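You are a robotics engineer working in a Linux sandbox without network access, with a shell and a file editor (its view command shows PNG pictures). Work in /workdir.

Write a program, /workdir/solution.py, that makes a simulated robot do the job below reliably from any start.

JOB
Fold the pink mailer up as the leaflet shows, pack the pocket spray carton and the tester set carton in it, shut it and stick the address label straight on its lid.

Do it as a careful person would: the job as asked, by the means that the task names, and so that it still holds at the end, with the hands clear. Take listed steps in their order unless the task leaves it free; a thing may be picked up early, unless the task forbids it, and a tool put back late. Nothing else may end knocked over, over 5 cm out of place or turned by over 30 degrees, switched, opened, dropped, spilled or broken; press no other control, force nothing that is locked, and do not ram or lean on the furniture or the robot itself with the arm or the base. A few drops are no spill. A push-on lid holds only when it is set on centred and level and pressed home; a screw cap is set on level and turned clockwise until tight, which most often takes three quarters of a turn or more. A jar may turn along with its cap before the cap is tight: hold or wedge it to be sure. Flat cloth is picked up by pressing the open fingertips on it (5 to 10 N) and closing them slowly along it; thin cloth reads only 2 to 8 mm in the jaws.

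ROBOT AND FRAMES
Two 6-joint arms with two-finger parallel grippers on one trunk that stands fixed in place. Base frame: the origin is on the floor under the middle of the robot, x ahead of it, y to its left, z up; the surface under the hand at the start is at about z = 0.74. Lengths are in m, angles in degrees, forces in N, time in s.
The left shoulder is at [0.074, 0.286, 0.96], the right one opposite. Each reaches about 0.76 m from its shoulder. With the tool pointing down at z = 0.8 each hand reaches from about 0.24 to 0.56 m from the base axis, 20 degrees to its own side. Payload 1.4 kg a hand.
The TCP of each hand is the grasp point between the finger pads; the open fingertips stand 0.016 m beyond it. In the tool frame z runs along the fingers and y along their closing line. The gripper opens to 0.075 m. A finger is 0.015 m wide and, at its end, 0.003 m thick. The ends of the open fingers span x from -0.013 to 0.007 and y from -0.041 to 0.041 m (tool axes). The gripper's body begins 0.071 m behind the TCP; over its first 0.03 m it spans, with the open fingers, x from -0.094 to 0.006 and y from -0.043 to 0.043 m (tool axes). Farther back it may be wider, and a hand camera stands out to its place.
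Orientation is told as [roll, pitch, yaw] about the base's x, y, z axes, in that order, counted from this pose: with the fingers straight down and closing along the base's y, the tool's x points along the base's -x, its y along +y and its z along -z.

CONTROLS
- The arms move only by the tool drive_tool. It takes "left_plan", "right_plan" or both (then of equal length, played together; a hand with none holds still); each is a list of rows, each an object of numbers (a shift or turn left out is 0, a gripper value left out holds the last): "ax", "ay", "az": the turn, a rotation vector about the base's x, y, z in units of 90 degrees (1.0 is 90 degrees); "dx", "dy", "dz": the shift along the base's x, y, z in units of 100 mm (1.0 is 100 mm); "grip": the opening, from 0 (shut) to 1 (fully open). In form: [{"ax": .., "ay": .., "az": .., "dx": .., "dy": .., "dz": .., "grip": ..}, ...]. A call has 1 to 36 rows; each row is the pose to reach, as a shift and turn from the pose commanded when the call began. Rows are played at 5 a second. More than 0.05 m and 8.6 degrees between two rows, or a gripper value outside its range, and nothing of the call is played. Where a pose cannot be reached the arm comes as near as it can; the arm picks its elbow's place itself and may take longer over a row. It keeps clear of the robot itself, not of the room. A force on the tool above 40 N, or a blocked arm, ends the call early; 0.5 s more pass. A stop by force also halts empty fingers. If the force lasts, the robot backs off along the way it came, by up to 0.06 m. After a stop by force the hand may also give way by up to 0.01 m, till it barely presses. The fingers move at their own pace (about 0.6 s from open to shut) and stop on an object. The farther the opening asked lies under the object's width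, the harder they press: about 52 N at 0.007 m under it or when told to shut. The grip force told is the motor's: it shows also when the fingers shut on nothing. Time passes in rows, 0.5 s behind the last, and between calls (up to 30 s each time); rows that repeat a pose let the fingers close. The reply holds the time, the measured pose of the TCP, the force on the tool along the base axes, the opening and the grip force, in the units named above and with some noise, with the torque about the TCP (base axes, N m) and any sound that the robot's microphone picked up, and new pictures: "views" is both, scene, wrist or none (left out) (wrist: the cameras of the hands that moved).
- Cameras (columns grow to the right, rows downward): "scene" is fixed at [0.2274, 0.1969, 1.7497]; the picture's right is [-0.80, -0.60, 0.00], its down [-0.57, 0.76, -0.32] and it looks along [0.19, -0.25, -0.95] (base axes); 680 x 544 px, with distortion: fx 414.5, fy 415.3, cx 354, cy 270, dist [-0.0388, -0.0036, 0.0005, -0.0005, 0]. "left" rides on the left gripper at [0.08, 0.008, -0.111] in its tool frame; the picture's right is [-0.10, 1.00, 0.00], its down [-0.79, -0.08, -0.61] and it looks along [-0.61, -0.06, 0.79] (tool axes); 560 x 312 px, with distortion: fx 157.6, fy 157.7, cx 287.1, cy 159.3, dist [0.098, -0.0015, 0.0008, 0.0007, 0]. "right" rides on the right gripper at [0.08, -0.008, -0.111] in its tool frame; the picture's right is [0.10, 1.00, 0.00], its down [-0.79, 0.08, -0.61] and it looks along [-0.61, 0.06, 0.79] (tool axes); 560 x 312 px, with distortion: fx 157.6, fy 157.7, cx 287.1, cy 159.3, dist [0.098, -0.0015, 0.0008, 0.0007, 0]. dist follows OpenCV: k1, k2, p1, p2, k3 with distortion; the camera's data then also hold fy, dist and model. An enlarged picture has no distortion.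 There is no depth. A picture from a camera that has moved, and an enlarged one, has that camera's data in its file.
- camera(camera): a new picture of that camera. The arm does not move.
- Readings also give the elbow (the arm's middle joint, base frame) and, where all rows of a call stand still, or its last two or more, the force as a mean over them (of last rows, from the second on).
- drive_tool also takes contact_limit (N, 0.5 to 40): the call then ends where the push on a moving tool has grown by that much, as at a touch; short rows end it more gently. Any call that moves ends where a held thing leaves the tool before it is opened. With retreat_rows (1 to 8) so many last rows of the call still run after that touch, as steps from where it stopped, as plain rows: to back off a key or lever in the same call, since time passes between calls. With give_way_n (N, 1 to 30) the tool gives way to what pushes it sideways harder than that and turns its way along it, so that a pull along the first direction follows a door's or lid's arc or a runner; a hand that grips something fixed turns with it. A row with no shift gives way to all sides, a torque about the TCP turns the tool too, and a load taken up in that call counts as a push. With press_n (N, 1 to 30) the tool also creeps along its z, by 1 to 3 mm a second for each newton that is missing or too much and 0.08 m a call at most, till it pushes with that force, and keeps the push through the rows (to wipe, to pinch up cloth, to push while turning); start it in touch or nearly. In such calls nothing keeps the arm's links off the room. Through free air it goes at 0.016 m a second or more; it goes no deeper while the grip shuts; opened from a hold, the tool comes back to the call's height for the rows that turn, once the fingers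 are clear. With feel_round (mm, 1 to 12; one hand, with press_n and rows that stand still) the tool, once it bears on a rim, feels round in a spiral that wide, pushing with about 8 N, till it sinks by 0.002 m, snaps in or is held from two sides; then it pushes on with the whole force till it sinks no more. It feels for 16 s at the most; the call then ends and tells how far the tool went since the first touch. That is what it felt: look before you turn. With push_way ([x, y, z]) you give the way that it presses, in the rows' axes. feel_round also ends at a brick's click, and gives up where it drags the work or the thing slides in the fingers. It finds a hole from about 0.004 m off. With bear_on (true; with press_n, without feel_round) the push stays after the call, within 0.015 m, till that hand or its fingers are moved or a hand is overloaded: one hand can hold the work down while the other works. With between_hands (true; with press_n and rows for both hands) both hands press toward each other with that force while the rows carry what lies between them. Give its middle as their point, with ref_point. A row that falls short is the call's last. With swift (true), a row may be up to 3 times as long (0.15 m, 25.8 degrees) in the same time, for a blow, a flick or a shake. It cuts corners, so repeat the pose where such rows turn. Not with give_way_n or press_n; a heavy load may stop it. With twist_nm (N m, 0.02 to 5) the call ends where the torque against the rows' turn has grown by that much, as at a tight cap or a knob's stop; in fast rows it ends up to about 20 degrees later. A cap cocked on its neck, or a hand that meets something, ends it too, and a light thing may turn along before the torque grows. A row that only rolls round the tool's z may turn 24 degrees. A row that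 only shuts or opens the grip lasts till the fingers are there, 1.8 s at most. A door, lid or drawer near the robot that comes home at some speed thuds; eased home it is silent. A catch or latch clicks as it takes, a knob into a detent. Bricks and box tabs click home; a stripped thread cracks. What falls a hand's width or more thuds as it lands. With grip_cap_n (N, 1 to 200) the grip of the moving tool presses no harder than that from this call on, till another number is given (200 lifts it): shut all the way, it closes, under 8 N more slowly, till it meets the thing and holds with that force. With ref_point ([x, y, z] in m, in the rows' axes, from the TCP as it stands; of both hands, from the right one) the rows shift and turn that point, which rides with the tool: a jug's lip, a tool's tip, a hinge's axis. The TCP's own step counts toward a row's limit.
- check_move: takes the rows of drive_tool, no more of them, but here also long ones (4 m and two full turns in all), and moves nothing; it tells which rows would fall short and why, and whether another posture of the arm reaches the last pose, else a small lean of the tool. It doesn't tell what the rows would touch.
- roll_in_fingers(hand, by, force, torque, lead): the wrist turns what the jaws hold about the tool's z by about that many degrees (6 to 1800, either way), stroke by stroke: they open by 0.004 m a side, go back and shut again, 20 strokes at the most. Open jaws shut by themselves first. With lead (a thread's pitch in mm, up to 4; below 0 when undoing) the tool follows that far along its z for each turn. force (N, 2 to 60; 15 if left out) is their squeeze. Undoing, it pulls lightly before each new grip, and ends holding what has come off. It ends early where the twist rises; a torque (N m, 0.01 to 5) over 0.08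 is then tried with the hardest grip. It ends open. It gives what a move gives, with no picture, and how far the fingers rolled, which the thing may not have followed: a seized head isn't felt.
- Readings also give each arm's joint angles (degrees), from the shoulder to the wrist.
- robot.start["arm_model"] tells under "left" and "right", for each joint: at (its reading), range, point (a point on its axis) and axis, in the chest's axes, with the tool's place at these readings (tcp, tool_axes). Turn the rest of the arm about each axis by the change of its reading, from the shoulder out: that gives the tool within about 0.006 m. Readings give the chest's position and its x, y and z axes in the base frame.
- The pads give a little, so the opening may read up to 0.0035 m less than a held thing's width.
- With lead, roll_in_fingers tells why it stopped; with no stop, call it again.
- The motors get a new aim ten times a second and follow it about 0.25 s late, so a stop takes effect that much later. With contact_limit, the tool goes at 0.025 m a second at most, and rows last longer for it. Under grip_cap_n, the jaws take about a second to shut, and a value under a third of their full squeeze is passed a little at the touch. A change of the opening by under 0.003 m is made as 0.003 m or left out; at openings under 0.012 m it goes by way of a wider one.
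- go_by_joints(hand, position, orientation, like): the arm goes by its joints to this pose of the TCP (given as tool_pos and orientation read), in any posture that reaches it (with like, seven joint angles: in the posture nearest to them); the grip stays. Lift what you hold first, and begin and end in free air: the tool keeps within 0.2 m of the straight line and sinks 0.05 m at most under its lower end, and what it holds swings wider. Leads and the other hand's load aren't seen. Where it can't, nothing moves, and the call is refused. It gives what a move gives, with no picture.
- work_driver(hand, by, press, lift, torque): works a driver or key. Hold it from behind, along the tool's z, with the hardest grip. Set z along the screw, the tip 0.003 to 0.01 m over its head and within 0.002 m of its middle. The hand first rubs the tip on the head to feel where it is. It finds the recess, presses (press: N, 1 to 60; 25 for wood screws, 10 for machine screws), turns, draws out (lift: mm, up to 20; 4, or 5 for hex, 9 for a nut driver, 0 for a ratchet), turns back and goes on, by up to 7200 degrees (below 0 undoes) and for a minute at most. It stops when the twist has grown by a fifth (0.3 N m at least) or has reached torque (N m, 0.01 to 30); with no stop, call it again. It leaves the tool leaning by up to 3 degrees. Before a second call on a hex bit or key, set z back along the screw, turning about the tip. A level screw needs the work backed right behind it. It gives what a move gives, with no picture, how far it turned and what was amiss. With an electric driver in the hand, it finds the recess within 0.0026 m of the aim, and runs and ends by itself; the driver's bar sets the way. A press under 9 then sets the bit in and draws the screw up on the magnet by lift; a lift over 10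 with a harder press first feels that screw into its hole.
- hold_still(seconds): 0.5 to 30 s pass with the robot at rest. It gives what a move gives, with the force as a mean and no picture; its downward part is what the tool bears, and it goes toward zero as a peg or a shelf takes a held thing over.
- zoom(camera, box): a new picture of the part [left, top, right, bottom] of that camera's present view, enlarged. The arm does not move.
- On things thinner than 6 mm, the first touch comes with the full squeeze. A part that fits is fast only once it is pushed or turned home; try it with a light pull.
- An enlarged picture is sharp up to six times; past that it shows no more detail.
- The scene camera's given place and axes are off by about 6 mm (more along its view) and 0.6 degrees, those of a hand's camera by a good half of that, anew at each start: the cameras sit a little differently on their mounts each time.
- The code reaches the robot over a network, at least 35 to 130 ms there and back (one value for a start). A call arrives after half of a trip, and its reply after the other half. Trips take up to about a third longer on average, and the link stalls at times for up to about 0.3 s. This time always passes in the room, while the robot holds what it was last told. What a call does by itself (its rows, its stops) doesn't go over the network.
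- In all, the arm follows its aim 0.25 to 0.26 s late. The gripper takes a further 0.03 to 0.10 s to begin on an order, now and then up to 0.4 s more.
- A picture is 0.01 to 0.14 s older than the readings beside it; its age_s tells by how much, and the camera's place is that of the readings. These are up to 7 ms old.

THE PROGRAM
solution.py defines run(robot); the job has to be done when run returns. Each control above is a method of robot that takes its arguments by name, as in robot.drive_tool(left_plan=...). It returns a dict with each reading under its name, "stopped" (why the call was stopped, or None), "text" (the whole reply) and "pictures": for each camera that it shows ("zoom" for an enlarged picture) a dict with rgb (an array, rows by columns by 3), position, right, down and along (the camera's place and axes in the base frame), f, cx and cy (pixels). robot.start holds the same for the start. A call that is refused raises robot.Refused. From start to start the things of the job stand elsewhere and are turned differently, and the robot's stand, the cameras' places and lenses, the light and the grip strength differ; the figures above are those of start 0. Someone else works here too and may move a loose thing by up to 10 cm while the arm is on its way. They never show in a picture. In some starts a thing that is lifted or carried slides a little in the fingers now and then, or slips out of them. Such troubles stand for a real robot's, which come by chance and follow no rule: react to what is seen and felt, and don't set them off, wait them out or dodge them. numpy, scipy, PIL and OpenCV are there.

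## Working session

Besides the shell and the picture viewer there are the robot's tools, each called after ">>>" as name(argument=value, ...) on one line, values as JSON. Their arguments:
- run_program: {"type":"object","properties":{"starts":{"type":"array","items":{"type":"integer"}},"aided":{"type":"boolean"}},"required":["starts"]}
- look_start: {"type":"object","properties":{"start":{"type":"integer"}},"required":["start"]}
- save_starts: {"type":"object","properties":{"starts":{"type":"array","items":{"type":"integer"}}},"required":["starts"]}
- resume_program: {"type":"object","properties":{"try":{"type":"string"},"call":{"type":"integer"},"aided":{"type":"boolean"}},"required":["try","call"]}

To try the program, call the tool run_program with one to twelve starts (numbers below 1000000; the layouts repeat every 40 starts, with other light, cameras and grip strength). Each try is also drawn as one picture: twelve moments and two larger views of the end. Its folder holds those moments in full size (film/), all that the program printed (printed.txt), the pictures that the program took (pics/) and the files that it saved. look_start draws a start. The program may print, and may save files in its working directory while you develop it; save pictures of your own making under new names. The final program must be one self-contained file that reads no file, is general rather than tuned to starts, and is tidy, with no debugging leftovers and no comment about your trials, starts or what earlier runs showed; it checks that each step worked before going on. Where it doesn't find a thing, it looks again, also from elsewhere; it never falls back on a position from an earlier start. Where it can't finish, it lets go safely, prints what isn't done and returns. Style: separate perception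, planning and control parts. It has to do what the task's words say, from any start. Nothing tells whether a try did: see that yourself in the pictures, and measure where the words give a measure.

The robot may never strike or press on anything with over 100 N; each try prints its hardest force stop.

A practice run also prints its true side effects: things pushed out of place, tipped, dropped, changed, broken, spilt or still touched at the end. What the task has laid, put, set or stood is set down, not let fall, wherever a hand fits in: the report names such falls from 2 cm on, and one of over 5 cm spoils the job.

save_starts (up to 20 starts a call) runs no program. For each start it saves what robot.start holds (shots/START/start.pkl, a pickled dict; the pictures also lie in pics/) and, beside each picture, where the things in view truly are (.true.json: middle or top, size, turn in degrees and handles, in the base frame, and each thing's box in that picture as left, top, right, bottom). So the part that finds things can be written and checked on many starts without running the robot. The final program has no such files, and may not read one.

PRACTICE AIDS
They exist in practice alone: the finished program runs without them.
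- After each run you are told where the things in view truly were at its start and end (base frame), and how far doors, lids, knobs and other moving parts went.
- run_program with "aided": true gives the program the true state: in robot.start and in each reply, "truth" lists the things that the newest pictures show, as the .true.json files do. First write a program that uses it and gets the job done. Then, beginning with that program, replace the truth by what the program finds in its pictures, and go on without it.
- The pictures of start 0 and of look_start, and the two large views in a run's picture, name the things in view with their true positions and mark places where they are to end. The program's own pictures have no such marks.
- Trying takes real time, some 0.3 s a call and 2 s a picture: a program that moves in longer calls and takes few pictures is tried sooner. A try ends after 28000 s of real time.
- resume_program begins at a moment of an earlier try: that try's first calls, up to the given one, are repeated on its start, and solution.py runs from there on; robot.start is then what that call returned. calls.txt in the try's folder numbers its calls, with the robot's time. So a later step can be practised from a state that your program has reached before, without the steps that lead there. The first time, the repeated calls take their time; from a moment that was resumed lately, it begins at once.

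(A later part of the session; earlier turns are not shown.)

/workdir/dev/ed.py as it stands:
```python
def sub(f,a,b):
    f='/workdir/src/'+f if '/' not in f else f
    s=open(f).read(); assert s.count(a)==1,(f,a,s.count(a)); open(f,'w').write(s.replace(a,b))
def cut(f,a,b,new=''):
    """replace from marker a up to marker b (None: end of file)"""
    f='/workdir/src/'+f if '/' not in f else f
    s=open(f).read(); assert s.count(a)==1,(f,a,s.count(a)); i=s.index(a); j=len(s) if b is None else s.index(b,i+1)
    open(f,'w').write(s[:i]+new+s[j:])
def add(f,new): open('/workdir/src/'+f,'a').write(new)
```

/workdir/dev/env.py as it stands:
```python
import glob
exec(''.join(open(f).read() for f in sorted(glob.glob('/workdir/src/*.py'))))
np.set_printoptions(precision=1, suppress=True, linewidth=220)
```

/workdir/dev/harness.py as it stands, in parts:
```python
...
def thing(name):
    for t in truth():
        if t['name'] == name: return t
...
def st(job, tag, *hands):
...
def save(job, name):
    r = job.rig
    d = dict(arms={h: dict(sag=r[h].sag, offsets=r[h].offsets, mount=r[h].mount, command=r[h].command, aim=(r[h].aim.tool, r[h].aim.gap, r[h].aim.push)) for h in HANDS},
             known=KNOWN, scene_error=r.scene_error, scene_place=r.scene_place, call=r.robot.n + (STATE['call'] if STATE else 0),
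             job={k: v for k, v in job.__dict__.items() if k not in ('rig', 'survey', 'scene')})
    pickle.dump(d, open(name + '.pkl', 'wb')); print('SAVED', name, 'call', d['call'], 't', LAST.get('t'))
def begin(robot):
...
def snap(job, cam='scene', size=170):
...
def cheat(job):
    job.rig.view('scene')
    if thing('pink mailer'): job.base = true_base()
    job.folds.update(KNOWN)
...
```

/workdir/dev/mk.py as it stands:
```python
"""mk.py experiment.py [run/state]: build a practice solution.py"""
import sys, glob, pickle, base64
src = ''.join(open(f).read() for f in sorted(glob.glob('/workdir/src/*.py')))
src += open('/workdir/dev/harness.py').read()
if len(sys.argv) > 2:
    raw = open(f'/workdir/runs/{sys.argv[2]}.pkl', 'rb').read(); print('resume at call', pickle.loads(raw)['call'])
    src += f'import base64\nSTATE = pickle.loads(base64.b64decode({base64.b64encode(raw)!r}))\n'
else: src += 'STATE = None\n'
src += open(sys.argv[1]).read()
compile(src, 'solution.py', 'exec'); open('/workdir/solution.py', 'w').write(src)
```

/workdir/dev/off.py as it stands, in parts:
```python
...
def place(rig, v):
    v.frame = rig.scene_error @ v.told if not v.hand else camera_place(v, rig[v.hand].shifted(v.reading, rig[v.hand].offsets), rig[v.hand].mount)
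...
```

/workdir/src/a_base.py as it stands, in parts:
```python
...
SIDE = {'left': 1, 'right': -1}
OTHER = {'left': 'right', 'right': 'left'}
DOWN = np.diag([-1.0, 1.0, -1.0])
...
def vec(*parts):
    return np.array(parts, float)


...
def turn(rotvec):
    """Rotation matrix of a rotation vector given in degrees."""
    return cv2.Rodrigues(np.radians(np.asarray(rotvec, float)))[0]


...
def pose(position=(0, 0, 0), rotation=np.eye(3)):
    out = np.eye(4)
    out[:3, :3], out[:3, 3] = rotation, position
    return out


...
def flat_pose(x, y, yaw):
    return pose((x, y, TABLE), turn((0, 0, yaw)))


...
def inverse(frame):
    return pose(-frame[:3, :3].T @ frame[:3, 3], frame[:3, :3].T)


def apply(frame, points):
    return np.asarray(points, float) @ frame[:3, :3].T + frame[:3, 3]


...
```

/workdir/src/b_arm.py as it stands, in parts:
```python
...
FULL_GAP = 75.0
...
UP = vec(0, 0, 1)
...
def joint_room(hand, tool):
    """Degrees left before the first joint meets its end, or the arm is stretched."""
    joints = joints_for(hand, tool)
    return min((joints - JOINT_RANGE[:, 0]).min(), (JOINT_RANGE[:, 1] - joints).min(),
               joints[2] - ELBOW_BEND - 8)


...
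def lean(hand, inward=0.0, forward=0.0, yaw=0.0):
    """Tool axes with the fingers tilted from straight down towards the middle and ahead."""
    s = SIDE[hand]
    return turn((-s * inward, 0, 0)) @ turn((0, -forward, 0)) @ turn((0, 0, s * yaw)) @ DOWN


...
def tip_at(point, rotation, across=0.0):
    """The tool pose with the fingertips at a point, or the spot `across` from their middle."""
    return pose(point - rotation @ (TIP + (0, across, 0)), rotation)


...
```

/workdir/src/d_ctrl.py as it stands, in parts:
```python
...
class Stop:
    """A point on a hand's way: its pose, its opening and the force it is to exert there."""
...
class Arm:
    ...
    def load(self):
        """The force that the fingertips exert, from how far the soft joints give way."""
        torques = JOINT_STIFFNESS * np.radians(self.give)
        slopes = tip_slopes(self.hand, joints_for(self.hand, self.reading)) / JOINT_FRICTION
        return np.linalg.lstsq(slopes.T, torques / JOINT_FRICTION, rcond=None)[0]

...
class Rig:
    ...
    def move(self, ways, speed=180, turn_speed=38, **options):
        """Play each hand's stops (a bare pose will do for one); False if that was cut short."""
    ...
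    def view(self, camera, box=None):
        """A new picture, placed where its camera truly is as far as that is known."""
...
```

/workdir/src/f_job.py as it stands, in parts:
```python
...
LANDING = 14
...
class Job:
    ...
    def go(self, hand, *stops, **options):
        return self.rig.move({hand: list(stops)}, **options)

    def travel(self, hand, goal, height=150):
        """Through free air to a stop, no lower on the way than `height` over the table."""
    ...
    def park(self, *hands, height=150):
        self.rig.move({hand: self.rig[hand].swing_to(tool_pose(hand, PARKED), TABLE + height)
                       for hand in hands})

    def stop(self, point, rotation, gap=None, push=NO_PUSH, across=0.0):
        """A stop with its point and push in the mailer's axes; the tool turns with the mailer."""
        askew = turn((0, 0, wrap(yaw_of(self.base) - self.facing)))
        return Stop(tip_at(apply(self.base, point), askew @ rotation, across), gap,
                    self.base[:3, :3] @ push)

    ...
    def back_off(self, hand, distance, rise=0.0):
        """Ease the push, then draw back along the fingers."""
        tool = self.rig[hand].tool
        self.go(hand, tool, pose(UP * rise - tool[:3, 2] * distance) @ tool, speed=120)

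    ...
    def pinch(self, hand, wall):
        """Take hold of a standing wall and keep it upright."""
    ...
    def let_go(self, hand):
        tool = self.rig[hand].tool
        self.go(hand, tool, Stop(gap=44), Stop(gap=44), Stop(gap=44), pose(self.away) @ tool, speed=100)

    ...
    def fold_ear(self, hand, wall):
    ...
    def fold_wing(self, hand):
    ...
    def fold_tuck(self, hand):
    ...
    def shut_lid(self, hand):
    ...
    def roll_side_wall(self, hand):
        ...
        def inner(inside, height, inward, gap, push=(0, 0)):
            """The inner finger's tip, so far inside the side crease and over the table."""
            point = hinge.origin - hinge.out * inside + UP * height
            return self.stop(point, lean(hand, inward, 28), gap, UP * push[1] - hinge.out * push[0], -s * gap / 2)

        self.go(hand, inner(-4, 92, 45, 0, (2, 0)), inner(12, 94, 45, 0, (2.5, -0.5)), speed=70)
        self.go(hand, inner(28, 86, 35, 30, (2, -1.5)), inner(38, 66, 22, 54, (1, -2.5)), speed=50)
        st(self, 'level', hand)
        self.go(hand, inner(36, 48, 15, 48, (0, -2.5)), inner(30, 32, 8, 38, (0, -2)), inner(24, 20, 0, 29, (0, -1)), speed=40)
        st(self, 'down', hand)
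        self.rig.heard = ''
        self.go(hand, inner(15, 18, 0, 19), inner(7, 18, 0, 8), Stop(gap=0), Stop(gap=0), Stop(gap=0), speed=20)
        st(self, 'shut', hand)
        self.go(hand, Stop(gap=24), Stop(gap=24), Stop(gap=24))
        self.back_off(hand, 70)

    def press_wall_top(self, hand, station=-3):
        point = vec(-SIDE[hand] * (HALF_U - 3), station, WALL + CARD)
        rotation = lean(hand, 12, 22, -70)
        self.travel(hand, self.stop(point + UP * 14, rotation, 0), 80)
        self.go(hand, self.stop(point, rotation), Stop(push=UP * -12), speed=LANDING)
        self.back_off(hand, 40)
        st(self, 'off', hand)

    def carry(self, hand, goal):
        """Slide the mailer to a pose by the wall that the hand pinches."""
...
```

>>> run_program(starts=[11], aided=true)

```text
start 11: the program ran to its end; ended at 18 s after 76 calls; force stops 0; side effects: none; picture: runs/048_start11/film.png
truly, at the start (base frame, m): pink mailer middle [0.407, -0.054, 0.741], turned 8.0 degrees; pocket spray carton middle [0.256, 0.326, 0.749], turned 38.0 degrees; pink mailer inside top [0.406, -0.05, 0.742], turned 8.0 degrees; tester set carton middle [0.409, 0.368, 0.748], turned -105.0 degrees; address label middle [0.333, -0.275, 0.815], turned -90.0 degrees; pink mailer left front ear middle [0.313, -0.148, 0.741], turned to -0.0 degrees (shut 90.0, open 0.0); pink mailer left outer wall middle [0.292, -0.071, 0.741], turned to -0.0 degrees (shut 90.0, open 0.0); pink mailer left wall top middle [0.26, -0.076, 0.741], turned to -0.0 degrees (shut 90.0, open 0.0); label feeder middle [0.376, -0.275, 0.777], turned -90.0 degrees; pink mailer left inner wall middle [0.229, -0.08, 0.741], turned to -0.0 degrees (shut 90.0,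 open 0.0); pink mailer front wall middle [0.419, -0.133, 0.741], turned to -0.0 degrees (shut 90.0, open 0.0); pink mailer left back ear middle [0.29, 0.009, 0.741], turned to 0.0 degrees (shut 90.0, open 0.0); pink mailer left lid wing middle [0.286, 0.09, 0.741], turned to 0.0 degrees (shut 90.0, open 0.0); pink mailer tuck flap middle [0.373, 0.179, 0.741], turned to -0.0 degrees (shut 90.0, open 0.0); pink mailer lid middle [0.384, 0.104, 0.741], turned to -0.0 degrees (shut 90.0, open 0.0); pink mailer back wall middle [0.395, 0.026, 0.741], turned to -0.0 degrees (shut 90.0, open 0.0)
truly, at the end (base frame, m): pink mailer middle [0.407, -0.054, 0.741], turned 8.0 degrees; pocket spray carton middle [0.256, 0.326, 0.749], turned 38.0 degrees; pink mailer inside top [0.406, -0.05, 0.742], turned 8.0 degrees; tester set carton middle [0.409, 0.368, 0.748], turned -105.0 degrees; address label middle [0.333, -0.275, 0.815], turned -90.0 degrees; label feeder middle [0.376, -0.275, 0.777], turned -90.0 degrees; pink mailer left front ear middle [0.313, -0.148, 0.741], turned to -0.0 degrees (shut 90.0, open 0.0); pink mailer tuck flap middle [0.373, 0.179, 0.741], turned to -0.0 degrees (shut 90.0, open 0.0); pink mailer front wall middle [0.419, -0.133, 0.741], turned to -0.0 degrees (shut 90.0, open 0.0)
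truly, parts that move: pink mailer left front ear turns from 90 (shut) to 0 (open) degrees: -0 at the start, -0 to -0 on the way, -0 at the end; pink mailer left outer wall turns from 90 (shut) to 0 (open) degrees: -0 at the start, -0 to -0 on the way, -0 at the end; pink mailer left wall top turns from 90 (shut) to 0 (open) degrees: -0 at the start, -0 to -0 on the way, -0 at the end; pink mailer left inner wall turns from 90 (shut) to 0 (open) degrees: -0 at the start, -0 to -0 on the way, -0 at the end; pink mailer front wall turns from 90 (shut) to 0 (open) degrees: -0 at the start, -0 to -0 on the way, -0 at the end; pink mailer left back ear turns from 90 (shut) to 0 (open) degrees: 0 at the start, 0 to 0 on the way, 0 at the end; pink mailer left lid wing turns from 90 (shut) to 0 (open) degrees: 0 at the start, 0 to 0 on the way, 0 at the end; pink mailer tuck flap turns from 90 (shut) to 0 (open) degrees: -0 at the start, -0 to -0 on the way, -0 at the end
right hand would fall short: row 24, 25, 26, 27, 28, 29 (row 24: the arm would meet the robot's body; short by 0.009 m and 0.0 degrees; no clear posture reaches the last pose from here)
down 160b 160b 200b | 160b 160b 220b | - - 160b | - - - |
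f30 310b 310b 310b | 180b 180b 260b | 130b - 260b | 130b - - |
i45f30 310b 310b 310b | 200b - 250b | - - 250b | - - - |
i40y 220b 220b - | 200b 210b - | - 110b - | - - - |
y 220b 220b 220b | 200b 200b 200b | - - 170b | - - - |
down ['140o', '100o', '120o']
yaw ['220o', '200o', '200o']
in20 ['10o', '-', '30o']
y40/f28 ['30o', '10o', '90o']
y40/y12 ['40o', '10o', '100o']
```

```bash
cd /workdir; cat > dev/lay.py <<'EOF'
exec(open('/workdir/dev/env.py').read())
import json
def layout(s):
    out = {}
    for f in glob.glob(f'/workdir/shots/{s}/pics/*.true.json'):
        t = json.load(open(f)); t = t['things'] if isinstance(t, dict) else t
        for x in t: out[x['name']] = x
    return out
EOF
python3 - <<'EOF'
exec(open('/workdir/dev/lay.py').read())
for s in range(20):
    L=layout(s); o=f'{s:2d}'
    m=L.get('pink mailer'); o+=f" M{np.round(vec(*m['centre'][:2])*1000).astype(int)}{m['yaw']:5.0f}" if m else ' M?'
    for n in ('pocket spray carton','tester set carton'):
        t=L.get(n)
        if not t: o+=' ?'; continue
        c=vec(*t['centre'])*1000; best=[]
        for b in (0,15,30):
            best.append(round(max(joint_room('left',tip_at(c,turn((0,0,t['yaw']+k))@turn((0,sg*b,0))@DOWN)) for k in (0,180) for sg in (1,-1))))
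        o+=f" {n[0]}{c[:2].round().astype(int)}{t['yaw']:5.0f} {best}"
    for n in ('label feeder','address label'):
        t=L.get(n)
        o+=f" {n[0]}{np.round(vec(*t['centre'][:2])*1000).astype(int)}{t['yaw']:5.0f}" if t else ' ?'
    print(o)
print(layout(11)['pocket spray carton'], layout(11)['address label'])
EOF
```

```text
 0 M[ 380 -168]   91 p[270 190] -132 [36, 43, 49] t[451 222]   76 [37, 44, 43] ? a[ 459 -388] -117
 1 M[490 -77]  -66 p[435 255]  137 [46, 64, 50] t[613 194]  -76 [-8, 12, 14] l[ 526 -381]  -56 a[ 490 -405]  -56
 2 M[455 -29] -131 p[349 158]   20 [55, 50, 39] t[463 245]  -15 [40, 65, 52] l[ 424 -303] -103 a[ 382 -293] -103
 3 M[ 496 -137]   -1 p[385 206]   97 [54, 51, 45] t[631 233] -146 [-8, -8, 29] l[ 468 -414] -121 a[ 431 -392] -121
 4 M[289   6]  -83 p[242 289] -132 [26, 38, 44] t[520 275]    1 [26, 57, 68] ? a[ 230 -312]  -67
 5 M[341 105]  132 p[327 306]   28 [50, 42, 24] t[528 297] -125 [29, 47, 61] ? a[ 356 -237]  -92
 6 M[340   3]  -76 p[274 252]   51 [33, 43, 44] t[448 224]    4 [42, 66, 50] ? a[ 449 -347]  -73
 7 M[374  27] -110 p[369 295]  -34 [56, 45, 32] t[517 297] -145 [30, 54, 69] ? a[ 433 -366]  -95
 8 M[373 -42] -104 p[312 270]   -3 [48, 42, 24] t[465 223]  -25 [39, 64, 54] ? a[ 395 -377]  -66
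 9 M[474 -18]   76 p[376 257]   57 [57, 50, 45] t[226 242]   61 [21, 28, 37] l[ 317 -251]  -78 a[ 275 -260]  -78
10 M[519  53]  161 p[397 320] -111 [54, 53, 46] t[558 330]  -47 [9, 41, 60] l[ 476 -325]  -90 a[ 433 -325]  -90
11 M[407 -54]    8 p[256 326]   38 [32, 47, 36] t[409 368] -105 [52, 54, 49] l[ 376 -275]  -90 a[ 333 -275]  -90
12 M[447  26]  -68 p[400 293]    7 [51, 53, 35] t[500 311] -100 [40, 39, 35] ? a[ 527 -339]  -74
13 M[424 -44]   36 p[455 360]   97 [36, 43, 42] t[633 167]   99 [-8, -8, -8] ? a[ 468 -279]  -56
14 M[334  58] -158 p[261 303] -180 [34, 49, 33] t[401 308]  153 [51, 54, 38] ? a[ 448 -277]  -82
15 M[356  13] -105 p[317 301]   79 [40, 47, 49] t[447 301]   22 [44, 66, 49] ? a[ 320 -312] -104
16 M[407 -42] -108 p[441 219]   39 [45, 61, 58] t[560 308]  -55 [12, 39, 56] ? a[ 454 -326] -105
17 M[330  -9] -153 p[281 172]   77 [41, 49, 45] t[472 195]  159 [36, 63, 57] ? a[ 412 -329] -128
18 M[431  48] -116 p[380 272] -138 [55, 49, 39] t[620 220]  113 [-8, 5, 17] l[ 341 -239]  -87 a[ 298 -241]  -87
19 M[458  41] -121 p[377 347]  168 [54, 48, 32] t[584 355]  -75 [17, 19, 20] l[ 423 -253]  -87 a[ 380 -255]  -87
{'name': 'pocket spray carton', 'centre': [0.256, 0.326, 0.749], 'size': [0.095, 0.052, 0.018], 'yaw': 38.0, 'tilt': 0, 'foot_top_z': [0.74, 0.758], 'box': [356, 7, 412, 85]} {'name': 'address label', 'centre': [0.333, -0.275, 0.815], 'size': [0.06, 0.08, 0.0], 'yaw': -90.0, 'tilt': 0, 'foot_top_z': [0.815, 0.816], 'box': [4, 74, 92, 124]}
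```

```bash
cd /workdir; cat > /tmp/e.py <<'EOF'
exec(open('/workdir/dev/ed.py').read())
add('f_job.py', '''
    def pack(self, place, size, floor):
        hand, arm = 'left', self.rig['left']
        depth, tilt = 9, 12
        point = apply(place, (0, 0, size[2] - depth))
        options = [tip_at(point, place[:3, :3] @ turn((0, 0, k)) @ turn((0, -tilt, 0)) @ DOWN) for k in (0, 180)]
        grip = max(options, key=lambda tool: joint_room(hand, tool))
        self.travel(hand, Stop(pose(UP * 30) @ grip, FULL_GAP), 120)
        self.go(hand, grip, speed=50)
        self.go(hand, *[Stop(gap=0)] * 7, grip_cap_n=20)
        st(self, 'gripped', hand)
        self.go(hand, pose(UP * 30) @ grip, speed=60)
        rotation = lean(hand, 0, 7) @ inverse(pose(rotation=DOWN))[:3, :3] @ lean(hand, tilt, 0, -90)
        low = self.stop(vec(0, -3, floor + size[2] - depth), rotation)
        self.travel(hand, pose(UP * 70 - self.base[:3, 1] * 9) @ low.tool, 110)
        self.go(hand, low, speed=40)
        st(self, 'lowered', hand); snap(self)
        self.go(hand, *[Stop(gap=size[1] + 4)] * 3, grip_cap_n=200)
        st(self, 'opened', hand)
        self.back_off(hand, 80)
        st(self, 'out', hand)
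''')
EOF
python3 /tmp/e.py; cat > dev/x5.py <<'EOF'
def carton(job, name):
    job.park('left'); job.rig.view('scene'); t = thing(name)
    return job.gauge @ flat_pose(t['centre'][0] * 1000, t['centre'][1] * 1000, t['yaw']), vec(*t['size']) * 1000
def run(robot):
    job = begin(robot); rig = job.rig
    cheat(job)
    job.press_wall_top('left'); job.away = UP * 95
    job.let_go('right'); job.park('right', height=250)
    cheat(job)
    job.pinch('left', 'front')
    job.carry('left', flat_pose(400, 40, -90))
    job.fold_ear('right', 'back')
    job.fold_ear('right', 'front')
    job.roll_side_wall('right')
    job.press_wall_top('right')
    job.let_go('left'); job.park('left', 'right'); snap(job); st(job, 'end')
    save(job, 'tray')
    if KNOWN['inner+'] < 80: return
    for name, floor in (('pocket spray carton', 13), ('tester set carton', 24)):
        c = carton(job, name); cheat(job)
        job.pack(*c, floor)
    job.park('left'); snap(job); cheat(job)
    save(job, 'packed')
    job.pinch('left', 'wing')
    job.fold_wing('right')
    job.fold_tuck('right')
    job.park('right', height=240); job.let_go('left'); cheat(job)
    job.pinch('right', 'front')
    job.fold_wing('left')
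    job.let_go('right'); job.park('left', 'right'); snap(job); cheat(job)
    save(job, 'flaps')
    job.shut_lid('left'); snap(job)
    save(job, 'shut')
EOF
python3 dev/mk.py dev/x5.py 045_start11/left
```

```text
resume at call 185
```

>>> resume_program(try="045_start11", call=185, aided=true)

```text
start 11: the program ran to its end; ended at 552 s after 54 calls; force stops 0; side effects: none; picture: runs/049_start11/film.png
truly, at the start (base frame, m): pink mailer middle [0.407, -0.054, 0.741], turned 8.0 degrees; pocket spray carton middle [0.256, 0.326, 0.749], turned 38.0 degrees; pink mailer inside top [0.406, -0.05, 0.742], turned 8.0 degrees; tester set carton middle [0.409, 0.368, 0.748], turned -105.0 degrees; address label middle [0.333, -0.275, 0.815], turned -90.0 degrees; pink mailer left front ear middle [0.313, -0.148, 0.741], turned to -0.0 degrees (shut 90.0, open 0.0); pink mailer left outer wall middle [0.292, -0.071, 0.741], turned to -0.0 degrees (shut 90.0, open 0.0); pink mailer left wall top middle [0.26, -0.076, 0.741], turned to -0.0 degrees (shut 90.0, open 0.0); label feeder middle [0.376, -0.275, 0.777], turned -90.0 degrees; pink mailer left inner wall middle [0.229, -0.08, 0.741], turned to -0.0 degrees (shut 90.0, open 0.0); pink mailer front wall middle [0.419, -0.133, 0.741], turned to -0.0 degrees (shut 90.0, open 0.0); pink mailer left back ear middle [0.29, 0.009, 0.741], turned to 0.0 degrees (shut 90.0, open 0.0); pink mailer left lid wing middle [0.286, 0.09, 0.741], turned to 0.0 degrees (shut 90.0, open 0.0); pink mailer tuck flap middle [0.373, 0.179, 0.741], turned to -0.0 degrees (shut 90.0, open 0.0); pink mailer lid middle [0.384, 0.104, 0.741], turned to -0.0 degrees (shut 90.0, open 0.0); pink mailer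 back wall middle [0.395, 0.026, 0.741], turned to -0.0 degrees (shut 90.0, open 0.0)
truly, at the end (base frame, m): pink mailer middle [0.404, 0.054, 0.741], turned -88.0 degrees; pocket spray carton middle [0.256, 0.326, 0.749], turned 38.0 degrees; pink mailer inside top [0.408, 0.054, 0.742], turned -88.0 degrees; tester set carton middle [0.409, 0.368, 0.748], turned -105.0 degrees; address label middle [0.333, -0.275, 0.815], turned -90.0 degrees; label feeder middle [0.376, -0.275, 0.777], turned -90.0 degrees; pink mailer left lid wing middle [0.453, 0.154, 0.85], turned to 0.4 degrees (shut 90.0, open 0.0); pink mailer left wall top middle [0.401, 0.138, 0.8], turned to 85.7 degrees (shut 90.0, open 0.0); pink mailer left front ear middle [0.372, 0.137, 0.769], turned to 89.4 degrees (shut 90.0, open 0.0); pink mailer left outer wall middle [0.401, 0.141, 0.771], turned to 89.5 degrees (shut 90.0, open 0.0); pink mailer left inner wall middle [0.401, 0.135, 0.772], turned to 93.6 degrees (shut 90.0, open 0.0)
truly, parts that move: pink mailer left front ear turns from 90 (shut) to 0 (open) degrees: -0 at the start, -0 to 89.4 on the way, 89.4 at the end; pink mailer left outer wall turns from 90 (shut) to 0 (open) degrees: -0 at the start, -0 to 89.7 on the way, 89.5 at the end; pink mailer left wall top turns from 90 (shut) to 0 (open) degrees: -0 at the start, -0 to 86 on the way, 85.7 at the end; pink mailer left inner wall turns from 90 (shut) to 0 (open) degrees: -0 at the start, -0 to 104.4 on the way, 93.6 at the end; pink mailer front wall turns from 90 (shut) to 0 (open) degrees: -0 at the start, -0 to 90.1 on the way, 89.8 at the end; pink mailer left back ear turns from 90 (shut) to 0 (open) degrees: 0 at the start, 0 to 0 on the way, 0 at the end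; pink mailer left lid wing turns from 90 (shut) to 0 (open) degrees: 0 at the start, 0 to 0.4 on the way, 0.4 at the end; pink mailer tuck flap turns from 90 (shut) to 0 (open) degrees: -0 at the start, -0 to 0.5 on the way, 0.5 at the end
!!TEXT ['heard: click']
off: l:tip[-91 -15  98] lag[ 1 -1  3] F[ 0 -1  2] g0 box[0 0 1] y0 t1 B=88 F=88 L=2 lfe=89 liw=93 low=90 lwt=86
pinched: l:tip[-46 -50  40] lag[ 1 -1 -1] F[ 0 -1 -5] g2 box[0 2 0] y0 t0 B=88 F=89 L=2 lfe=89 liw=93 low=90 lwt=86 [fing/front 1]
carried: l:tip[-45 -49  39] lag[ 0 -2  0] F[ 0 -1 -4] g2 box[1 3 0] y-0 t0 B=88 F=90 L=2 lfe=89 liw=93 low=90 lwt=86 [fing/front 1]
bent: r:tip[56 30 25] lag[ 0  0 -6] F[-3  3 -2] g0 box[0 3 0] y-0 t0 B=89 F=90 lfe=89 liw=93 low=90 lwt=86 rbe=152 [fing/wing+ 1]
free: r:tip[123  17  62] lag[1 3 3] F[0 0 0] g0 box[0 3 0] y-0 t0 F=90 lfe=89 liw=93 low=90 lwt=86 rbe=90
bent: r:tip[ 57 -31  20] lag[-2  2 -1] F[-2 -1 -1] g0 box[0 3 0] y-0 t0 B=89 F=90 lfe=89 liw=93 low=90 lwt=86 rbe=90 rfe=154 [fing/front ear+ 4, fing/wing+ 1, carr/wing+ 1]
free: r:tip[124 -20  64] lag[-1  0  1] F[-1  0  0] g0 box[0 2 0] y-0 t0 F=90 lfe=89 liw=94 low=90 lwt=86 rbe=90 rfe=91
lifted: l:tip[-46 -54 135] lag[1 3 4] F[0 0 1] g2 box[-2 -1 97] y1 t1 B=89 F=90 L=1 lfe=89 liw=94 low=90 lwt=86
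under: r:tip[158 -12  62] lag[-4 -1  3] F[-1 -1  0] g0 l:tip[-47 -52  39] lag[2 0 0] F[ 1  1 -6] g2 box[-2  1  1] y1 t0 F=90 lfe=89 liw=94 low=90 lwt=86 rbe=90 rfe=91 riw=6 row=37 rwt=7 [fing/inner+ 2]
outer up: r:tip[ 87 -18  44] lag[2 5 2] F[-2  0  0] g0 box[-3  1  0] y1 t0 F=90 lfe=89 liw=94 low=90 lwt=86 rbe=90 rfe=91 row=90
level: r:tip[ 69 -15  58] lag[ 5  2 -1] F[ 0  0 -2] g54 box[-3  1  0] y1 t0 F=90 lfe=89 liw=94 low=90 lwt=86 rbe=90 rfe=91 riw=12 row=88 rwt=75
down: r:tip[ 72 -12  22] lag[ 5 -1 -2] F[ 1 -1 -1] g29 box[-3  1  0] y1 t0 B=89 F=90 lfe=89 liw=94 low=90 lwt=86 rbe=89 rfe=89 riw=54 row=89 rwt=99 [fing/front ear+ 5, fing/outer+ 2, fing/top+ 2]
shut: r:tip[ 82 -12  21] lag[ 2 -1 -2] F[ 1 -1 -1] g7 box[-3  1  0] y1 t0 F=90 lfe=89 liw=94 low=90 lwt=86 rbe=90 rfe=90 riw=110 row=90 rwt=70 [fing/front ear+ 4, fing/outer+ 1, fing/top+ 1, fing/inner+ 1]
off: r:tip[ 90 -15  97] lag[-3 -3  2] F[ 0 -2  2] g0 box[-3  1  0] y1 t0 F=90 lfe=89 liw=94 low=90 lwt=86 rbe=86 rfe=89 riw=58 row=49 rwt=52
end: box[-3  1  0] y1 t0 lfe=89 liw=94 low=90 lwt=86
SAVED tray call 239 t 551.6
```

```bash
cd /workdir; cat > /tmp/e.py <<'EOF'
exec(open('/workdir/dev/ed.py').read())
cut('f_job.py', "        self.go(hand, inner(36, 48, 15, 48", "    def press_wall_top", '''        self.go(hand, inner(36, 48, 15, 48, (0, -2.5)), inner(30, 33, 8, 38, (0, -2)), inner(24, 24, 0, 29, (0, -1)), speed=40)
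        self.rig.heard = ''
        self.go(hand, inner(15, 22, 0, 19), inner(7, 22, 0, 8), Stop(gap=0), Stop(gap=0), Stop(gap=0), speed=20)
        st(self, 'shut', hand)

    def seat_tab(self, hand, cap=7, force=16):
        tool = self.rig[hand].aim.tool
        self.go(hand, Stop(gap=0), Stop(gap=0), grip_cap_n=cap)
        st(self, 'eased', hand)
        for f in (force / 2, force):
            self.go(hand, Stop(pose(UP * -4) @ tool, push=UP * -f), speed=LANDING)
            st(self, f, hand)
        self.go(hand, self.rig[hand].tool, *[Stop(gap=24)] * 3, grip_cap_n=200)
        self.back_off(hand, 70)
        st(self, 'off', hand)

''')
EOF
python3 /tmp/e.py; python3 - <<'EOF'
s=open('/workdir/dev/x5.py').read()
s=s.replace("    job.press_wall_top('right')\n","    save(job, 'squeezed')\n    job.seat_tab('right')\n    job.press_wall_top('right')\n")
s=s.replace("    cheat(job)\n    job.press_wall_top('left')","    global st; loud = st; st = lambda *a: None\n    cheat(job)\n    job.press_wall_top('left')").replace("    job.roll_side_wall('right')\n","    st = loud\n    job.roll_side_wall('right')\n")
open('/workdir/dev/x5.py','w').write(s)
EOF
python3 dev/mk.py dev/x5.py 045_start11/left
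```

```text
resume at call 185
```

>>> resume_program(try="045_start11", call=185, aided=true)

```text
start 11: the program ran to its end; ended at 562 s after 53 calls; force stops 0; side effects: none; picture: runs/050_start11/film.png
truly, at the start (base frame, m): pink mailer middle [0.407, -0.054, 0.741], turned 8.0 degrees; pocket spray carton middle [0.256, 0.326, 0.749], turned 38.0 degrees; pink mailer inside top [0.406, -0.05, 0.742], turned 8.0 degrees; tester set carton middle [0.409, 0.368, 0.748], turned -105.0 degrees; address label middle [0.333, -0.275, 0.815], turned -90.0 degrees; pink mailer left front ear middle [0.313, -0.148, 0.741], turned to -0.0 degrees (shut 90.0, open 0.0); pink mailer left outer wall middle [0.292, -0.071, 0.741], turned to -0.0 degrees (shut 90.0, open 0.0); pink mailer left wall top middle [0.26, -0.076, 0.741], turned to -0.0 degrees (shut 90.0, open 0.0); label feeder middle [0.376, -0.275, 0.777], turned -90.0 degrees; pink mailer left inner wall middle [0.229, -0.08, 0.741], turned to -0.0 degrees (shut 90.0, open 0.0); pink mailer front wall middle [0.419, -0.133, 0.741], turned to -0.0 degrees (shut 90.0, open 0.0); pink mailer left back ear middle [0.29, 0.009, 0.741], turned to 0.0 degrees (shut 90.0, open 0.0); pink mailer left lid wing middle [0.286, 0.09, 0.741], turned to 0.0 degrees (shut 90.0, open 0.0); pink mailer tuck flap middle [0.373, 0.179, 0.741], turned to -0.0 degrees (shut 90.0, open 0.0); pink mailer lid middle [0.384, 0.104, 0.741], turned to -0.0 degrees (shut 90.0, open 0.0); pink mailer back wall middle [0.395, 0.026, 0.741], turned to -0.0 degrees (shut 90.0, open 0.0)
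truly, at the end (base frame, m): pink mailer middle [0.405, 0.053, 0.741], turned -89.0 degrees; pocket spray carton middle [0.256, 0.326, 0.749], turned 38.0 degrees; pink mailer inside top [0.409, 0.053, 0.742], turned -89.0 degrees; tester set carton middle [0.409, 0.368, 0.748], turned -105.0 degrees; address label middle [0.333, -0.275, 0.815], turned -90.0 degrees; label feeder middle [0.376, -0.275, 0.777], turned -90.0 degrees; pink mailer left lid wing middle [0.454, 0.153, 0.85], turned to 0.4 degrees (shut 90.0, open 0.0); pink mailer left wall top middle [0.402, 0.137, 0.8], turned to 83.6 degrees (shut 90.0, open 0.0); pink mailer left front ear middle [0.373, 0.137, 0.769], turned to 89.4 degrees (shut 90.0, open 0.0); pink mailer left outer wall middle [0.402, 0.14, 0.771], turned to 89.5 degrees (shut 90.0, open 0.0); pink mailer left inner wall middle [0.402, 0.134, 0.772], turned to 95.7 degrees (shut 90.0, open 0.0)
truly, parts that move: pink mailer left front ear turns from 90 (shut) to 0 (open) degrees: -0 at the start, -0 to 89.4 on the way, 89.4 at the end; pink mailer left outer wall turns from 90 (shut) to 0 (open) degrees: -0 at the start, -0 to 89.7 on the way, 89.5 at the end; pink mailer left wall top turns from 90 (shut) to 0 (open) degrees: -0 at the start, -0 to 83.9 on the way, 83.6 at the end; pink mailer left inner wall turns from 90 (shut) to 0 (open) degrees: -0 at the start, -0 to 104.4 on the way, 95.7 at the end; pink mailer front wall turns from 90 (shut) to 0 (open) degrees: -0 at the start, -0 to 90.3 on the way, 89.7 at the end; pink mailer left back ear turns from 90 (shut) to 0 (open) degrees: 0 at the start, 0 to 0 on the way, 0 at the end; pink mailer left lid wing turns from 90 (shut) to 0 (open) degrees: 0 at the start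, 0 to 0.4 on the way, 0.4 at the end; pink mailer tuck flap turns from 90 (shut) to 0 (open) degrees: -0 at the start, -0 to 0.5 on the way, 0.5 at the end
!!TEXT ['heard: click']
lifted: l:tip[-46 -54 134] lag[1 3 5] F[0 0 2] g2 box[-2 -1 97] y-0 t1 B=89 F=90 L=1 lfe=89 liw=96 low=90 lwt=84
under: r:tip[158 -11  64] lag[-4 -2  1] F[-2  0 -1] g0 l:tip[-46 -52  38] lag[1 1 0] F[ 0  0 -5] g2 box[-2  1  0] y-0 t0 F=90 lfe=89 liw=96 low=90 lwt=84 rbe=87 rfe=92 riw=6 row=38 rwt=7 [fing/inner+ 1]
outer up: r:tip[ 87 -17  47] lag[ 2  4 -2] F[-5  1 -1] g0 box[-2  1  0] y1 t0 F=90 lfe=89 liw=96 low=90 lwt=84 rbe=91 rfe=92 row=90 rwt=1
level: r:tip[ 69 -14  59] lag[ 5  1 -2] F[-1  0 -3] g54 box[-2  1  0] y1 t0 F=90 lfe=89 liw=96 low=90 lwt=84 rbe=89 rfe=92 riw=12 row=88 rwt=75
shut: r:tip[ 82 -10  26] lag[ 2 -3 -3] F[ 0  0 -1] g7 box[-3  2  0] y1 t0 F=89 lfe=89 liw=96 low=90 lwt=84 rbe=90 rfe=90 riw=109 row=90 rwt=71 [fing/front ear+ 3, fing/outer+ 1, fing/top+ 1, fing/inner+ 0]
SAVED squeezed call 221 t 536.6
eased: r:tip[ 82 -10  26] lag[ 2 -3 -3] F[ 0  0 -1] g7 box[-3  2  0] y1 t0 F=89 lfe=89 liw=96 low=90 lwt=84 rbe=90 rfe=90 riw=109 row=90 rwt=71 [fing/front ear+ 3, fing/outer+ 1, fing/top+ 1, fing/inner+ 0]
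8.0: r:tip[ 79 -10  27] lag[ 5 -3 -8] F[  0   1 -11] g7 box[-3  2  0] y1 t0 F=89 lfe=89 liw=96 low=90 lwt=84 rbe=90 rfe=90 riw=109 row=90 rwt=71 [fing/front ear+ 1, fing/outer+ 2, fing/top+ 1, fing/inner+ 3]
16: r:tip[77 -9 28] lag[ 7 -4 -9] F[ -1   2 -19] g7 box[-3  2  0] y1 t0 F=89 lfe=89 liw=96 low=90 lwt=84 rbe=90 rfe=90 riw=108 row=90 rwt=72 [fing/front ear+ 1, fing/outer+ 3, fing/top+ 1, fing/inner+ 3]
off: r:tip[ 78 -40  87] lag[-1 -2  3] F[ 0 -2  2] g24 box[-2  2  1] y-0 t1 F=90 lfe=89 liw=96 low=90 lwt=84 rbe=88 rfe=89 riw=64 row=51 rwt=51
off: r:tip[ 87  -9 101] lag[ 0 -5 -1] F[ 0 -2  1] g0 box[-2  2  0] y-0 t0 F=90 lfe=89 liw=96 low=90 lwt=84 rbe=86 rfe=89 riw=64 row=50 rwt=52
end: box[-2  2  0] y-0 t0 lfe=89 liw=96 low=90 lwt=84
SAVED tray call 238 t 561.4
```

```bash
cd /workdir; cat > /tmp/e.py <<'EOF'
exec(open('/workdir/dev/ed.py').read())
cut('f_job.py', "    def seat_tab(", "    def press_wall_top", '''    def seat_tab(self, hand, pull=8, force=13):
        """Lean on the inner wall, then free the outer one: the pad drags the tab into its slot."""
        holder = OTHER[hand]
        tool, held = self.rig[hand].tool, self.rig[holder].aim
        outward = self.base[:3, 0] * -SIDE[hand]
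        self.rig.move({hand: [Stop(tool, push=outward * pull - UP * force)],
                       holder: [Stop(push=outward * -pull / 2 - UP * 12)]})
        st(self, 'loaded', hand, holder)
        self.go(hand, *[Stop(pose(outward * 4 - UP * 2) @ tool, 15, outward * pull - UP * force)] * 5)
        st(self, 'freed', hand)
        self.rig.move({hand: [self.rig[hand].tool], holder: [held]})
        self.go(hand, *[Stop(gap=24)] * 3)
        self.back_off(hand, 70)
        st(self, 'off', hand)

''')
EOF
python3 /tmp/e.py; python3 - <<'EOF'
s=open('/workdir/dev/x5.py').read()
i=s.index("    global st"); j=s.index("    job.seat_tab")
s=s[:i]+"    job.away = UP * 45\n"+s[j:]
s=s.replace("    job.press_wall_top('right')\n","    if 'click' not in rig.heard: job.press_wall_top('right')\n")
open('/workdir/dev/x5.py','w').write(s)
EOF
python3 dev/mk.py dev/x5.py 050_start11/squeezed
```

```text
resume at call 221
```

>>> resume_program(try="050_start11", call=221, aided=true)

```text
start 11: the program ran to its end; ended at 743 s after 111 calls; force stops 1, the hardest at 40 N; side effects: none; picture: runs/051_start11/film.png
truly, at the start (base frame, m): pink mailer middle [0.407, -0.054, 0.741], turned 8.0 degrees; pocket spray carton middle [0.256, 0.326, 0.749], turned 38.0 degrees; pink mailer inside top [0.406, -0.05, 0.742], turned 8.0 degrees; tester set carton middle [0.409, 0.368, 0.748], turned -105.0 degrees; address label middle [0.333, -0.275, 0.815], turned -90.0 degrees; pink mailer left front ear middle [0.313, -0.148, 0.741], turned to -0.0 degrees (shut 90.0, open 0.0); pink mailer left outer wall middle [0.292, -0.071, 0.741], turned to -0.0 degrees (shut 90.0, open 0.0); pink mailer left wall top middle [0.26, -0.076, 0.741], turned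 to -0.0 degrees (shut 90.0, open 0.0); label feeder middle [0.376, -0.275, 0.777], turned -90.0 degrees; pink mailer left inner wall middle [0.229, -0.08, 0.741], turned to -0.0 degrees (shut 90.0, open 0.0); pink mailer front wall middle [0.419, -0.133, 0.741], turned to -0.0 degrees (shut 90.0, open 0.0); pink mailer left back ear middle [0.29, 0.009, 0.741], turned to 0.0 degrees (shut 90.0, open 0.0); pink mailer left lid wing middle [0.286, 0.09, 0.741], turned to 0.0 degrees (shut 90.0, open 0.0); pink mailer tuck flap middle [0.373, 0.179, 0.741], turned to -0.0 degrees (shut 90.0, open 0.0); pink mailer lid middle [0.384, 0.104, 0.741], turned to -0.0 degrees (shut 90.0, open 0.0); pink mailer back wall middle [0.395, 0.026, 0.741], turned to -0.0 degrees (shut 90.0, open 0.0)
truly, at the end (base frame, m): pink mailer middle [0.345, -0.028, 0.741], turned -106.0 degrees; pink mailer inside top [0.349, -0.029, 0.743], turned -106.0 degrees; tester set carton middle [0.457, 0.081, 0.748], turned 43.0 degrees; address label middle [0.333, -0.275, 0.815], turned -90.0 degrees; pink mailer tuck flap middle [0.292, -0.012, 0.868], turned to 6.8 degrees (shut 90.0, open 0.0); pink mailer lid middle [0.353, -0.03, 0.828], turned to 54.4 degrees (shut 90.0, open 0.0); pink mailer left lid wing middle [0.382, 0.064, 0.83], turned to -5.4 degrees (shut 90.0, open 0.0); pink mailer front wall middle [0.296, -0.013, 0.77], turned to 89.6 degrees (shut 90.0, open 0.0); pink mailer left wall top middle [0.369, 0.053, 0.799], turned to 95.8 degrees (shut 90.0, open 0.0); pink mailer left front ear middle [0.341, 0.061, 0.769], turned to 89.4 degrees (shut 90.0, open 0.0); pink mailer left inner wall middle [0.368, 0.05, 0.771], turned to 83.5 degrees (shut 90.0, open 0.0);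 pink mailer left outer wall middle [0.369, 0.056, 0.771], turned to 89.6 degrees (shut 90.0, open 0.0); pink mailer right lid wing middle [0.327, -0.125, 0.831], turned to -9.9 degrees (shut 90.0, open 0.0); pink mailer right wall top middle [0.321, -0.109, 0.799], turned to 95.8 degrees (shut 90.0, open 0.0); pink mailer right front ear middle [0.294, -0.101, 0.769], turned to 89.4 degrees (shut 90.0, open 0.0); pink mailer back wall middle [0.394, -0.042, 0.771], turned to 91.3 degrees (shut 90.0, open 0.0)
truly, parts that move: pink mailer left front ear turns from 90 (shut) to 0 (open) degrees: -0 at the start, -0 to 90.1 on the way, 89.4 at the end; pink mailer left outer wall turns from 90 (shut) to 0 (open) degrees: -0 at the start, -0 to 90.5 on the way, 89.6 at the end; pink mailer left wall top turns from 90 (shut) to 0 (open) degrees: -0 at the start, -0 to 97.3 on the way, 95.8 at the end; pink mailer left inner wall turns from 90 (shut) to 0 (open) degrees: -0 at the start, -0 to 104.4 on the way, 83.5 at the end; pink mailer front wall turns from 90 (shut) to 0 (open) degrees: -0 at the start, -0 to 90 on the way, 89.6 at the end; pink mailer left back ear turns from 90 (shut) to 0 (open) degrees: 0 at the start, 0 to 0 on the way, 0 at the end; pink mailer left lid wing turns from 90 (shut) to 0 (open) degrees: 0 at the start, -22.8 to 50.6 on the way, -5.4 at the end; pink mailer tuck flap turns from 90 (shut) to 0 (open) degrees: -0 at the start, -12.9 to 7.3 on the way, 6.8 at the end
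 -31] F[ 1  0 -9] g33 box[-64 -38   0] y-28 t0 B=91 L=16 liw=93 llw=10 lwt=86 rbe=90 rfe=89 riw=88 rlw=-15 row=90 rwt=91 [fing/wing+ 2, carr/tuck 2, carr/wing+ 2]
!!TEXT ["left hand out of reach, approached as far as the arm can: row 9 (row 9: the arm can't take that pose from this posture; short by 0.005 m and 4.0 degrees)"]
!!TEXT ["left hand out of reach, approached as far as the arm can: row 1 (row 1: the arm can't take that pose from this posture; short by 0.001 m and 3.0 degrees)"]
bent: l:tip[-111  109   98] lag[0 0 0] F[ 0 -1  1] g0 box[-64 -38   0] y-28 t0 B=91 L=17 low=90 lwt=86 rbe=90 rfe=89 riw=88 rlw=-15 row=90 rwt=91
free: l:tip[-131   13  119] lag[ 0 -5  1] F[-1 -1  1] g0 box[-64 -49   0] y-24 t0 B=91 L=16 llw=51 low=90 lwt=86 rbe=90 rfe=89 riw=88 rlw=-14 row=90 rwt=91
SAVED flaps call 308 t 706.4
!!TEXT ['left hand out of reach, approached as far as the arm can: row 27 (row 27: joint 4 at its end (1 is at the shoulder); short by 0.011 m and 3.0 degrees)']
(0, 65): l:tip[ -4  56 169] lag[-1 -3  6] F[ 0 -1  1] g56 box[0 0 0] y0 t0 B=90 L=16 T=7 liw=93 llw=46 low=90 lwt=86 rbe=89 riw=88 rlw=-5 rwt=91
(10, 85): l:tip[ -7  34 151] lag[ 2 -2  6] F[ 0 -3 -1] g56 box[-1 -4  0] y1 t0 B=90 F=90 L=27 T=7 liw=84 llw=44 low=90 lwt=96 rbe=89 rlw=-5 rwt=91
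(25, 95): l:tip[ -7  27 151] lag[  2 -19 -16] F[ 0 -4 -7] g53 box[-1 -4  0] y1 t0 B=91 F=90 L=30 T=7 liw=82 llw=38 low=89 lwt=97 riw=88 rlw=-5 rwt=91
(40, 104): l:tip[ -7  13 149] lag[  2 -22 -36] F[  1  -1 -13] g45 box[-1 -4  0] y1 t0 B=91 F=90 L=35 T=7 lfe=89 liw=82 llw=24 low=89 lwt=97 rlw=-5 rwt=91
(52, 112): l:tip[ -7 -21  82] lag[ 1  4 14] F[-1 -4  3] g39 box[-1  6  0] y4 t0 B=91 F=90 L=80 T=7 lfe=89 liw=83 llw=-16 low=90 lwt=96 rlw=-19 rwt=93
(60, 112): l:tip[ -7 -22  74] lag[ 1  0 10] F[-1 -5  4] g39 box[-1  6  0] y4 t0 B=91 F=90 L=86 T=7 lfe=89 liw=83 llw=-21 low=90 lwt=96 rfe=89 rwt=95
(68, 110): l:tip[ -6 -24  72] lag[ 0 -2  1] F[-1 -3 -1] g39 box[-1  6  0] y4 t0 B=91 F=90 L=88 T=6 lfe=89 liw=83 llw=-22 low=90 lwt=96 rfe=89 rwt=96
released: l:tip[ -3 -33  73] lag[ 0 -5  4] F[-1 -4  1] g60 box[-1  1 13] y4 t14 B=91 F=90 L=88 T=5 lfe=89 liw=83 llw=-23 low=90 lwt=96 riw=84 rwt=96
down: l:tip[ -3 -36  75] lag[  0 -13 -25] F[  1   1 -20] g70 box[-1 -1 19] y4 t22 B=91 F=90 L=88 T=2 lfe=89 liw=83 llw=-23 low=90 lwt=96 riw=84 rwt=96
off: l:tip[-20 -61 141] lag[ 2 -4  7] F[ 0 -4  5] g70 box[0 3 0] y4 t0 F=90 L=54 T=7 lfe=89 liw=84 llw=-5 low=90 lwt=96 rfe=89 rlw=-10 rwt=96
SAVED shut call 332 t 742.3
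```

```bash
cd /workdir; sed -e 's/ l[fb]e=[0-9]*//g; s/ r[fb]e=[0-9]*//g; s/ [lr]ow=[0-9]*//g' runs/051_start11/printed.txt | head -30 | cut -c1-230
```

```text
loaded: r:tip[ 78 -12  26] lag[4 2 0] F[  8   0 -13] g7 l:tip[-47 -50  40] lag[ 2 -1 -1] F[ -3   0 -13] g2 box[-3  2  0] y1 t0 F=89 liw=96 lwt=84 riw=109 rwt=72 [fing/front ear+ 0, fing/outer+ 3, fing/top+ 1, fing/inner+ 3]
freed: r:tip[ 87 -22  10] lag[-1 12 14] F[ 9 -1 -7] g16 box[4 0 0] y-1 t0 F=90 liw=96 lwt=84 riw=99 rwt=81 [fing/front 2, fing/outer+ 4, fing/top+ 4, fing/inner+ 5]
off: r:tip[ 86 -51  71] lag[ 1 -1  2] F[ 0 -1  2] g24 box[4 0 0] y-1 t0 F=90 liw=96 lwt=84 riw=98 rwt=82
!!TEXT ['heard: click']
off: r:tip[ 89 -15  99] lag[-2 -3  3] F[ 0 -1  2] g0 box[4 0 0] y-1 t0 F=90 liw=96 lwt=84 riw=88 rwt=91
end: box[4 0 0] y-1 t0 liw=96 lwt=84
SAVED tray call 238 t 562.2
!!TEXT ["left hand out of reach, approached as far as the arm can: row 3 (row 3: the arm would meet the robot's body; short by 0.007 m and 0.0 degrees)"]
gripped: l:tip[-279 -151   15] lag[1 4 1] F[0 0 1] g51 box[0 0 0] y0 t0 B=89 F=90 L=1 liw=96 lwt=84
lowered: l:tip[ 1 -4 24] lag[-1  1 -2] F[ 0  1 -1] g51 box[10  1  0] y-1 t0 B=89 F=90 L=-2 liw=96 lwt=84 riw=88 rwt=91 [fing/front 1]
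opened: l:tip[ 1 -2 24] lag[-1 -1 -2] F[ 0  1 -1] g56 box[ 9 -3  0] y0 t0 B=89 F=89 L=-3 liw=96 lwt=84 riw=88 rwt=91 [fing/front 1, fing/lid 3]
out: l:tip[-17 -16  95] lag[1 3 6] F[0 0 2] g56 box[10 -3  0] y0 t0 B=89 F=89 L=-2 liw=96 lwt=84 riw=88 rwt=91
gripped: l:tip[-331    6    7] lag[0 3 1] F[0 1 0] g45 box[0 0 0] y0 t0 B=89 F=89 L=-2 liw=96 lwt=84 riw=88
lowered: l:tip[20 27 93] lag[-20 -30 -61] F[  3   4 -19] g46 box[117 -40  23] y-17 t27 B=85 F=90 L=41 T=5 liw=96 llw=-6 lwt=84 riw=88 rwt=91 [fing/lid 4, fing/tuck 1, fing/wing- 1, carr/tuck 1]
!!STOP stopped in row 2 (left hand): the force on the tool passed its limit at 40 N (the readings are from after the stop); the commanded pose is now the measured one
opened: l:tip[24 35 87] lag[0 0 0] F[-1 -2  2] g56 box[117 -36  24] y-20 t27 B=89 F=90 L=34 T=5 liw=96 llw=-7 lwt=83 riw=89 rwt=91 [fing/lid 1, fing/tuck 1, fing/wing- 1, carr/tuck 1]
out: l:tip[ -3   6 146] lag[ 2  8 14] F[-1 -1  4] g50 box[116 -29   0] y-29 t0 B=89 F=90 L=15 liw=96 llw=-1 lwt=83 rwt=91
SAVED packed call 273 t 615.2
!!TEXT ['left hand out of reach, approached as far as the arm can: row 29 (row 29: joint 6 at its end (1 is at the shoulder); short by 0.015 m and 6.0 degrees)']
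pinched: l:tip[-70  44  76] lag[ 6  8 37] F[-1  0  1] g0 box[12 -8  0] y7 t0 B=90 F=90 L=21 liw=96 llw=1 lwt=83 rwt=91
bent: r:tip[ 40  43 127] lag[ 2 -4 -8] F[-1  1 -1] g0 box[-16 -16   0] y0 t0 B=90 L=26 liw=96 llw=2 lwt=83 riw=89 rlw=2 rwt=91 [fing/wing+ 1, carr/wing+ 2]
free: r:tip[130   1 118] lag[0 6 2] F[1 1 1] g0 box[-13 -22   0] y-5 t0 B=90 L=23 liw=96 llw=2 lwt=83 rlw=1 rwt=91
bent: r:tip[ 23  15 145] lag[-8  3  9] F[0 1 0] g0 box[-11 -23   0] y-4 t0 B=90 L=21 liw=96 llw=2 lwt=83 rlw=1 rwt=91
free: r:tip[ 15  15 219] lag[0 1 4] F[1 0 2] g0 box[-11 -23   0] y-4 t0 B=90 F=90 L=21 liw=96 llw=2 lwt=83 rlw=1
!!TEXT ['left hand out of reach, approached as far as the arm can: row 6 (row 6: joint 4 at its end (1 is at the shoulder); short by 0.009 m and 1.0 degrees)']
pinched: r:tip[  6 -42  70] lag[ 39 -10 -31] F[ 1  0 -9] g33 box[-64 -38   0] y-28 t0 B=91 L=16 liw=93 llw=10 lwt=86 riw=88 rlw=-15 rwt=91 [fing/wing+ 2, carr/tuck 2, carr/wing+ 2]
!!TEXT ["left hand out of reach, approached as far as the arm can: row 9 (row 9: the arm can't take that pose from this posture; short by 0.005 m and 4.0 degrees)"]
!!TEXT ["left hand out of reach, approached as far as the arm can: row 1 (row 1: the arm can't take that pose from this posture; short by 0.001 m and 3.0 degrees)"]
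bent: l:tip[-111  109   98] lag[0 0 0] F[ 0 -1  1] g0 box[-64 -38   0] y-28 t0 B=91 L=17 lwt=86 riw=88 rlw=-15 rwt=91
free: l:tip[-131   13  119] lag[ 0 -5  1] F[-1 -1  1] g0 box[-64 -49   0] y-24 t0 B=91 L=16 llw=51 lwt=86 riw=88 rlw=-14 rwt=91
```

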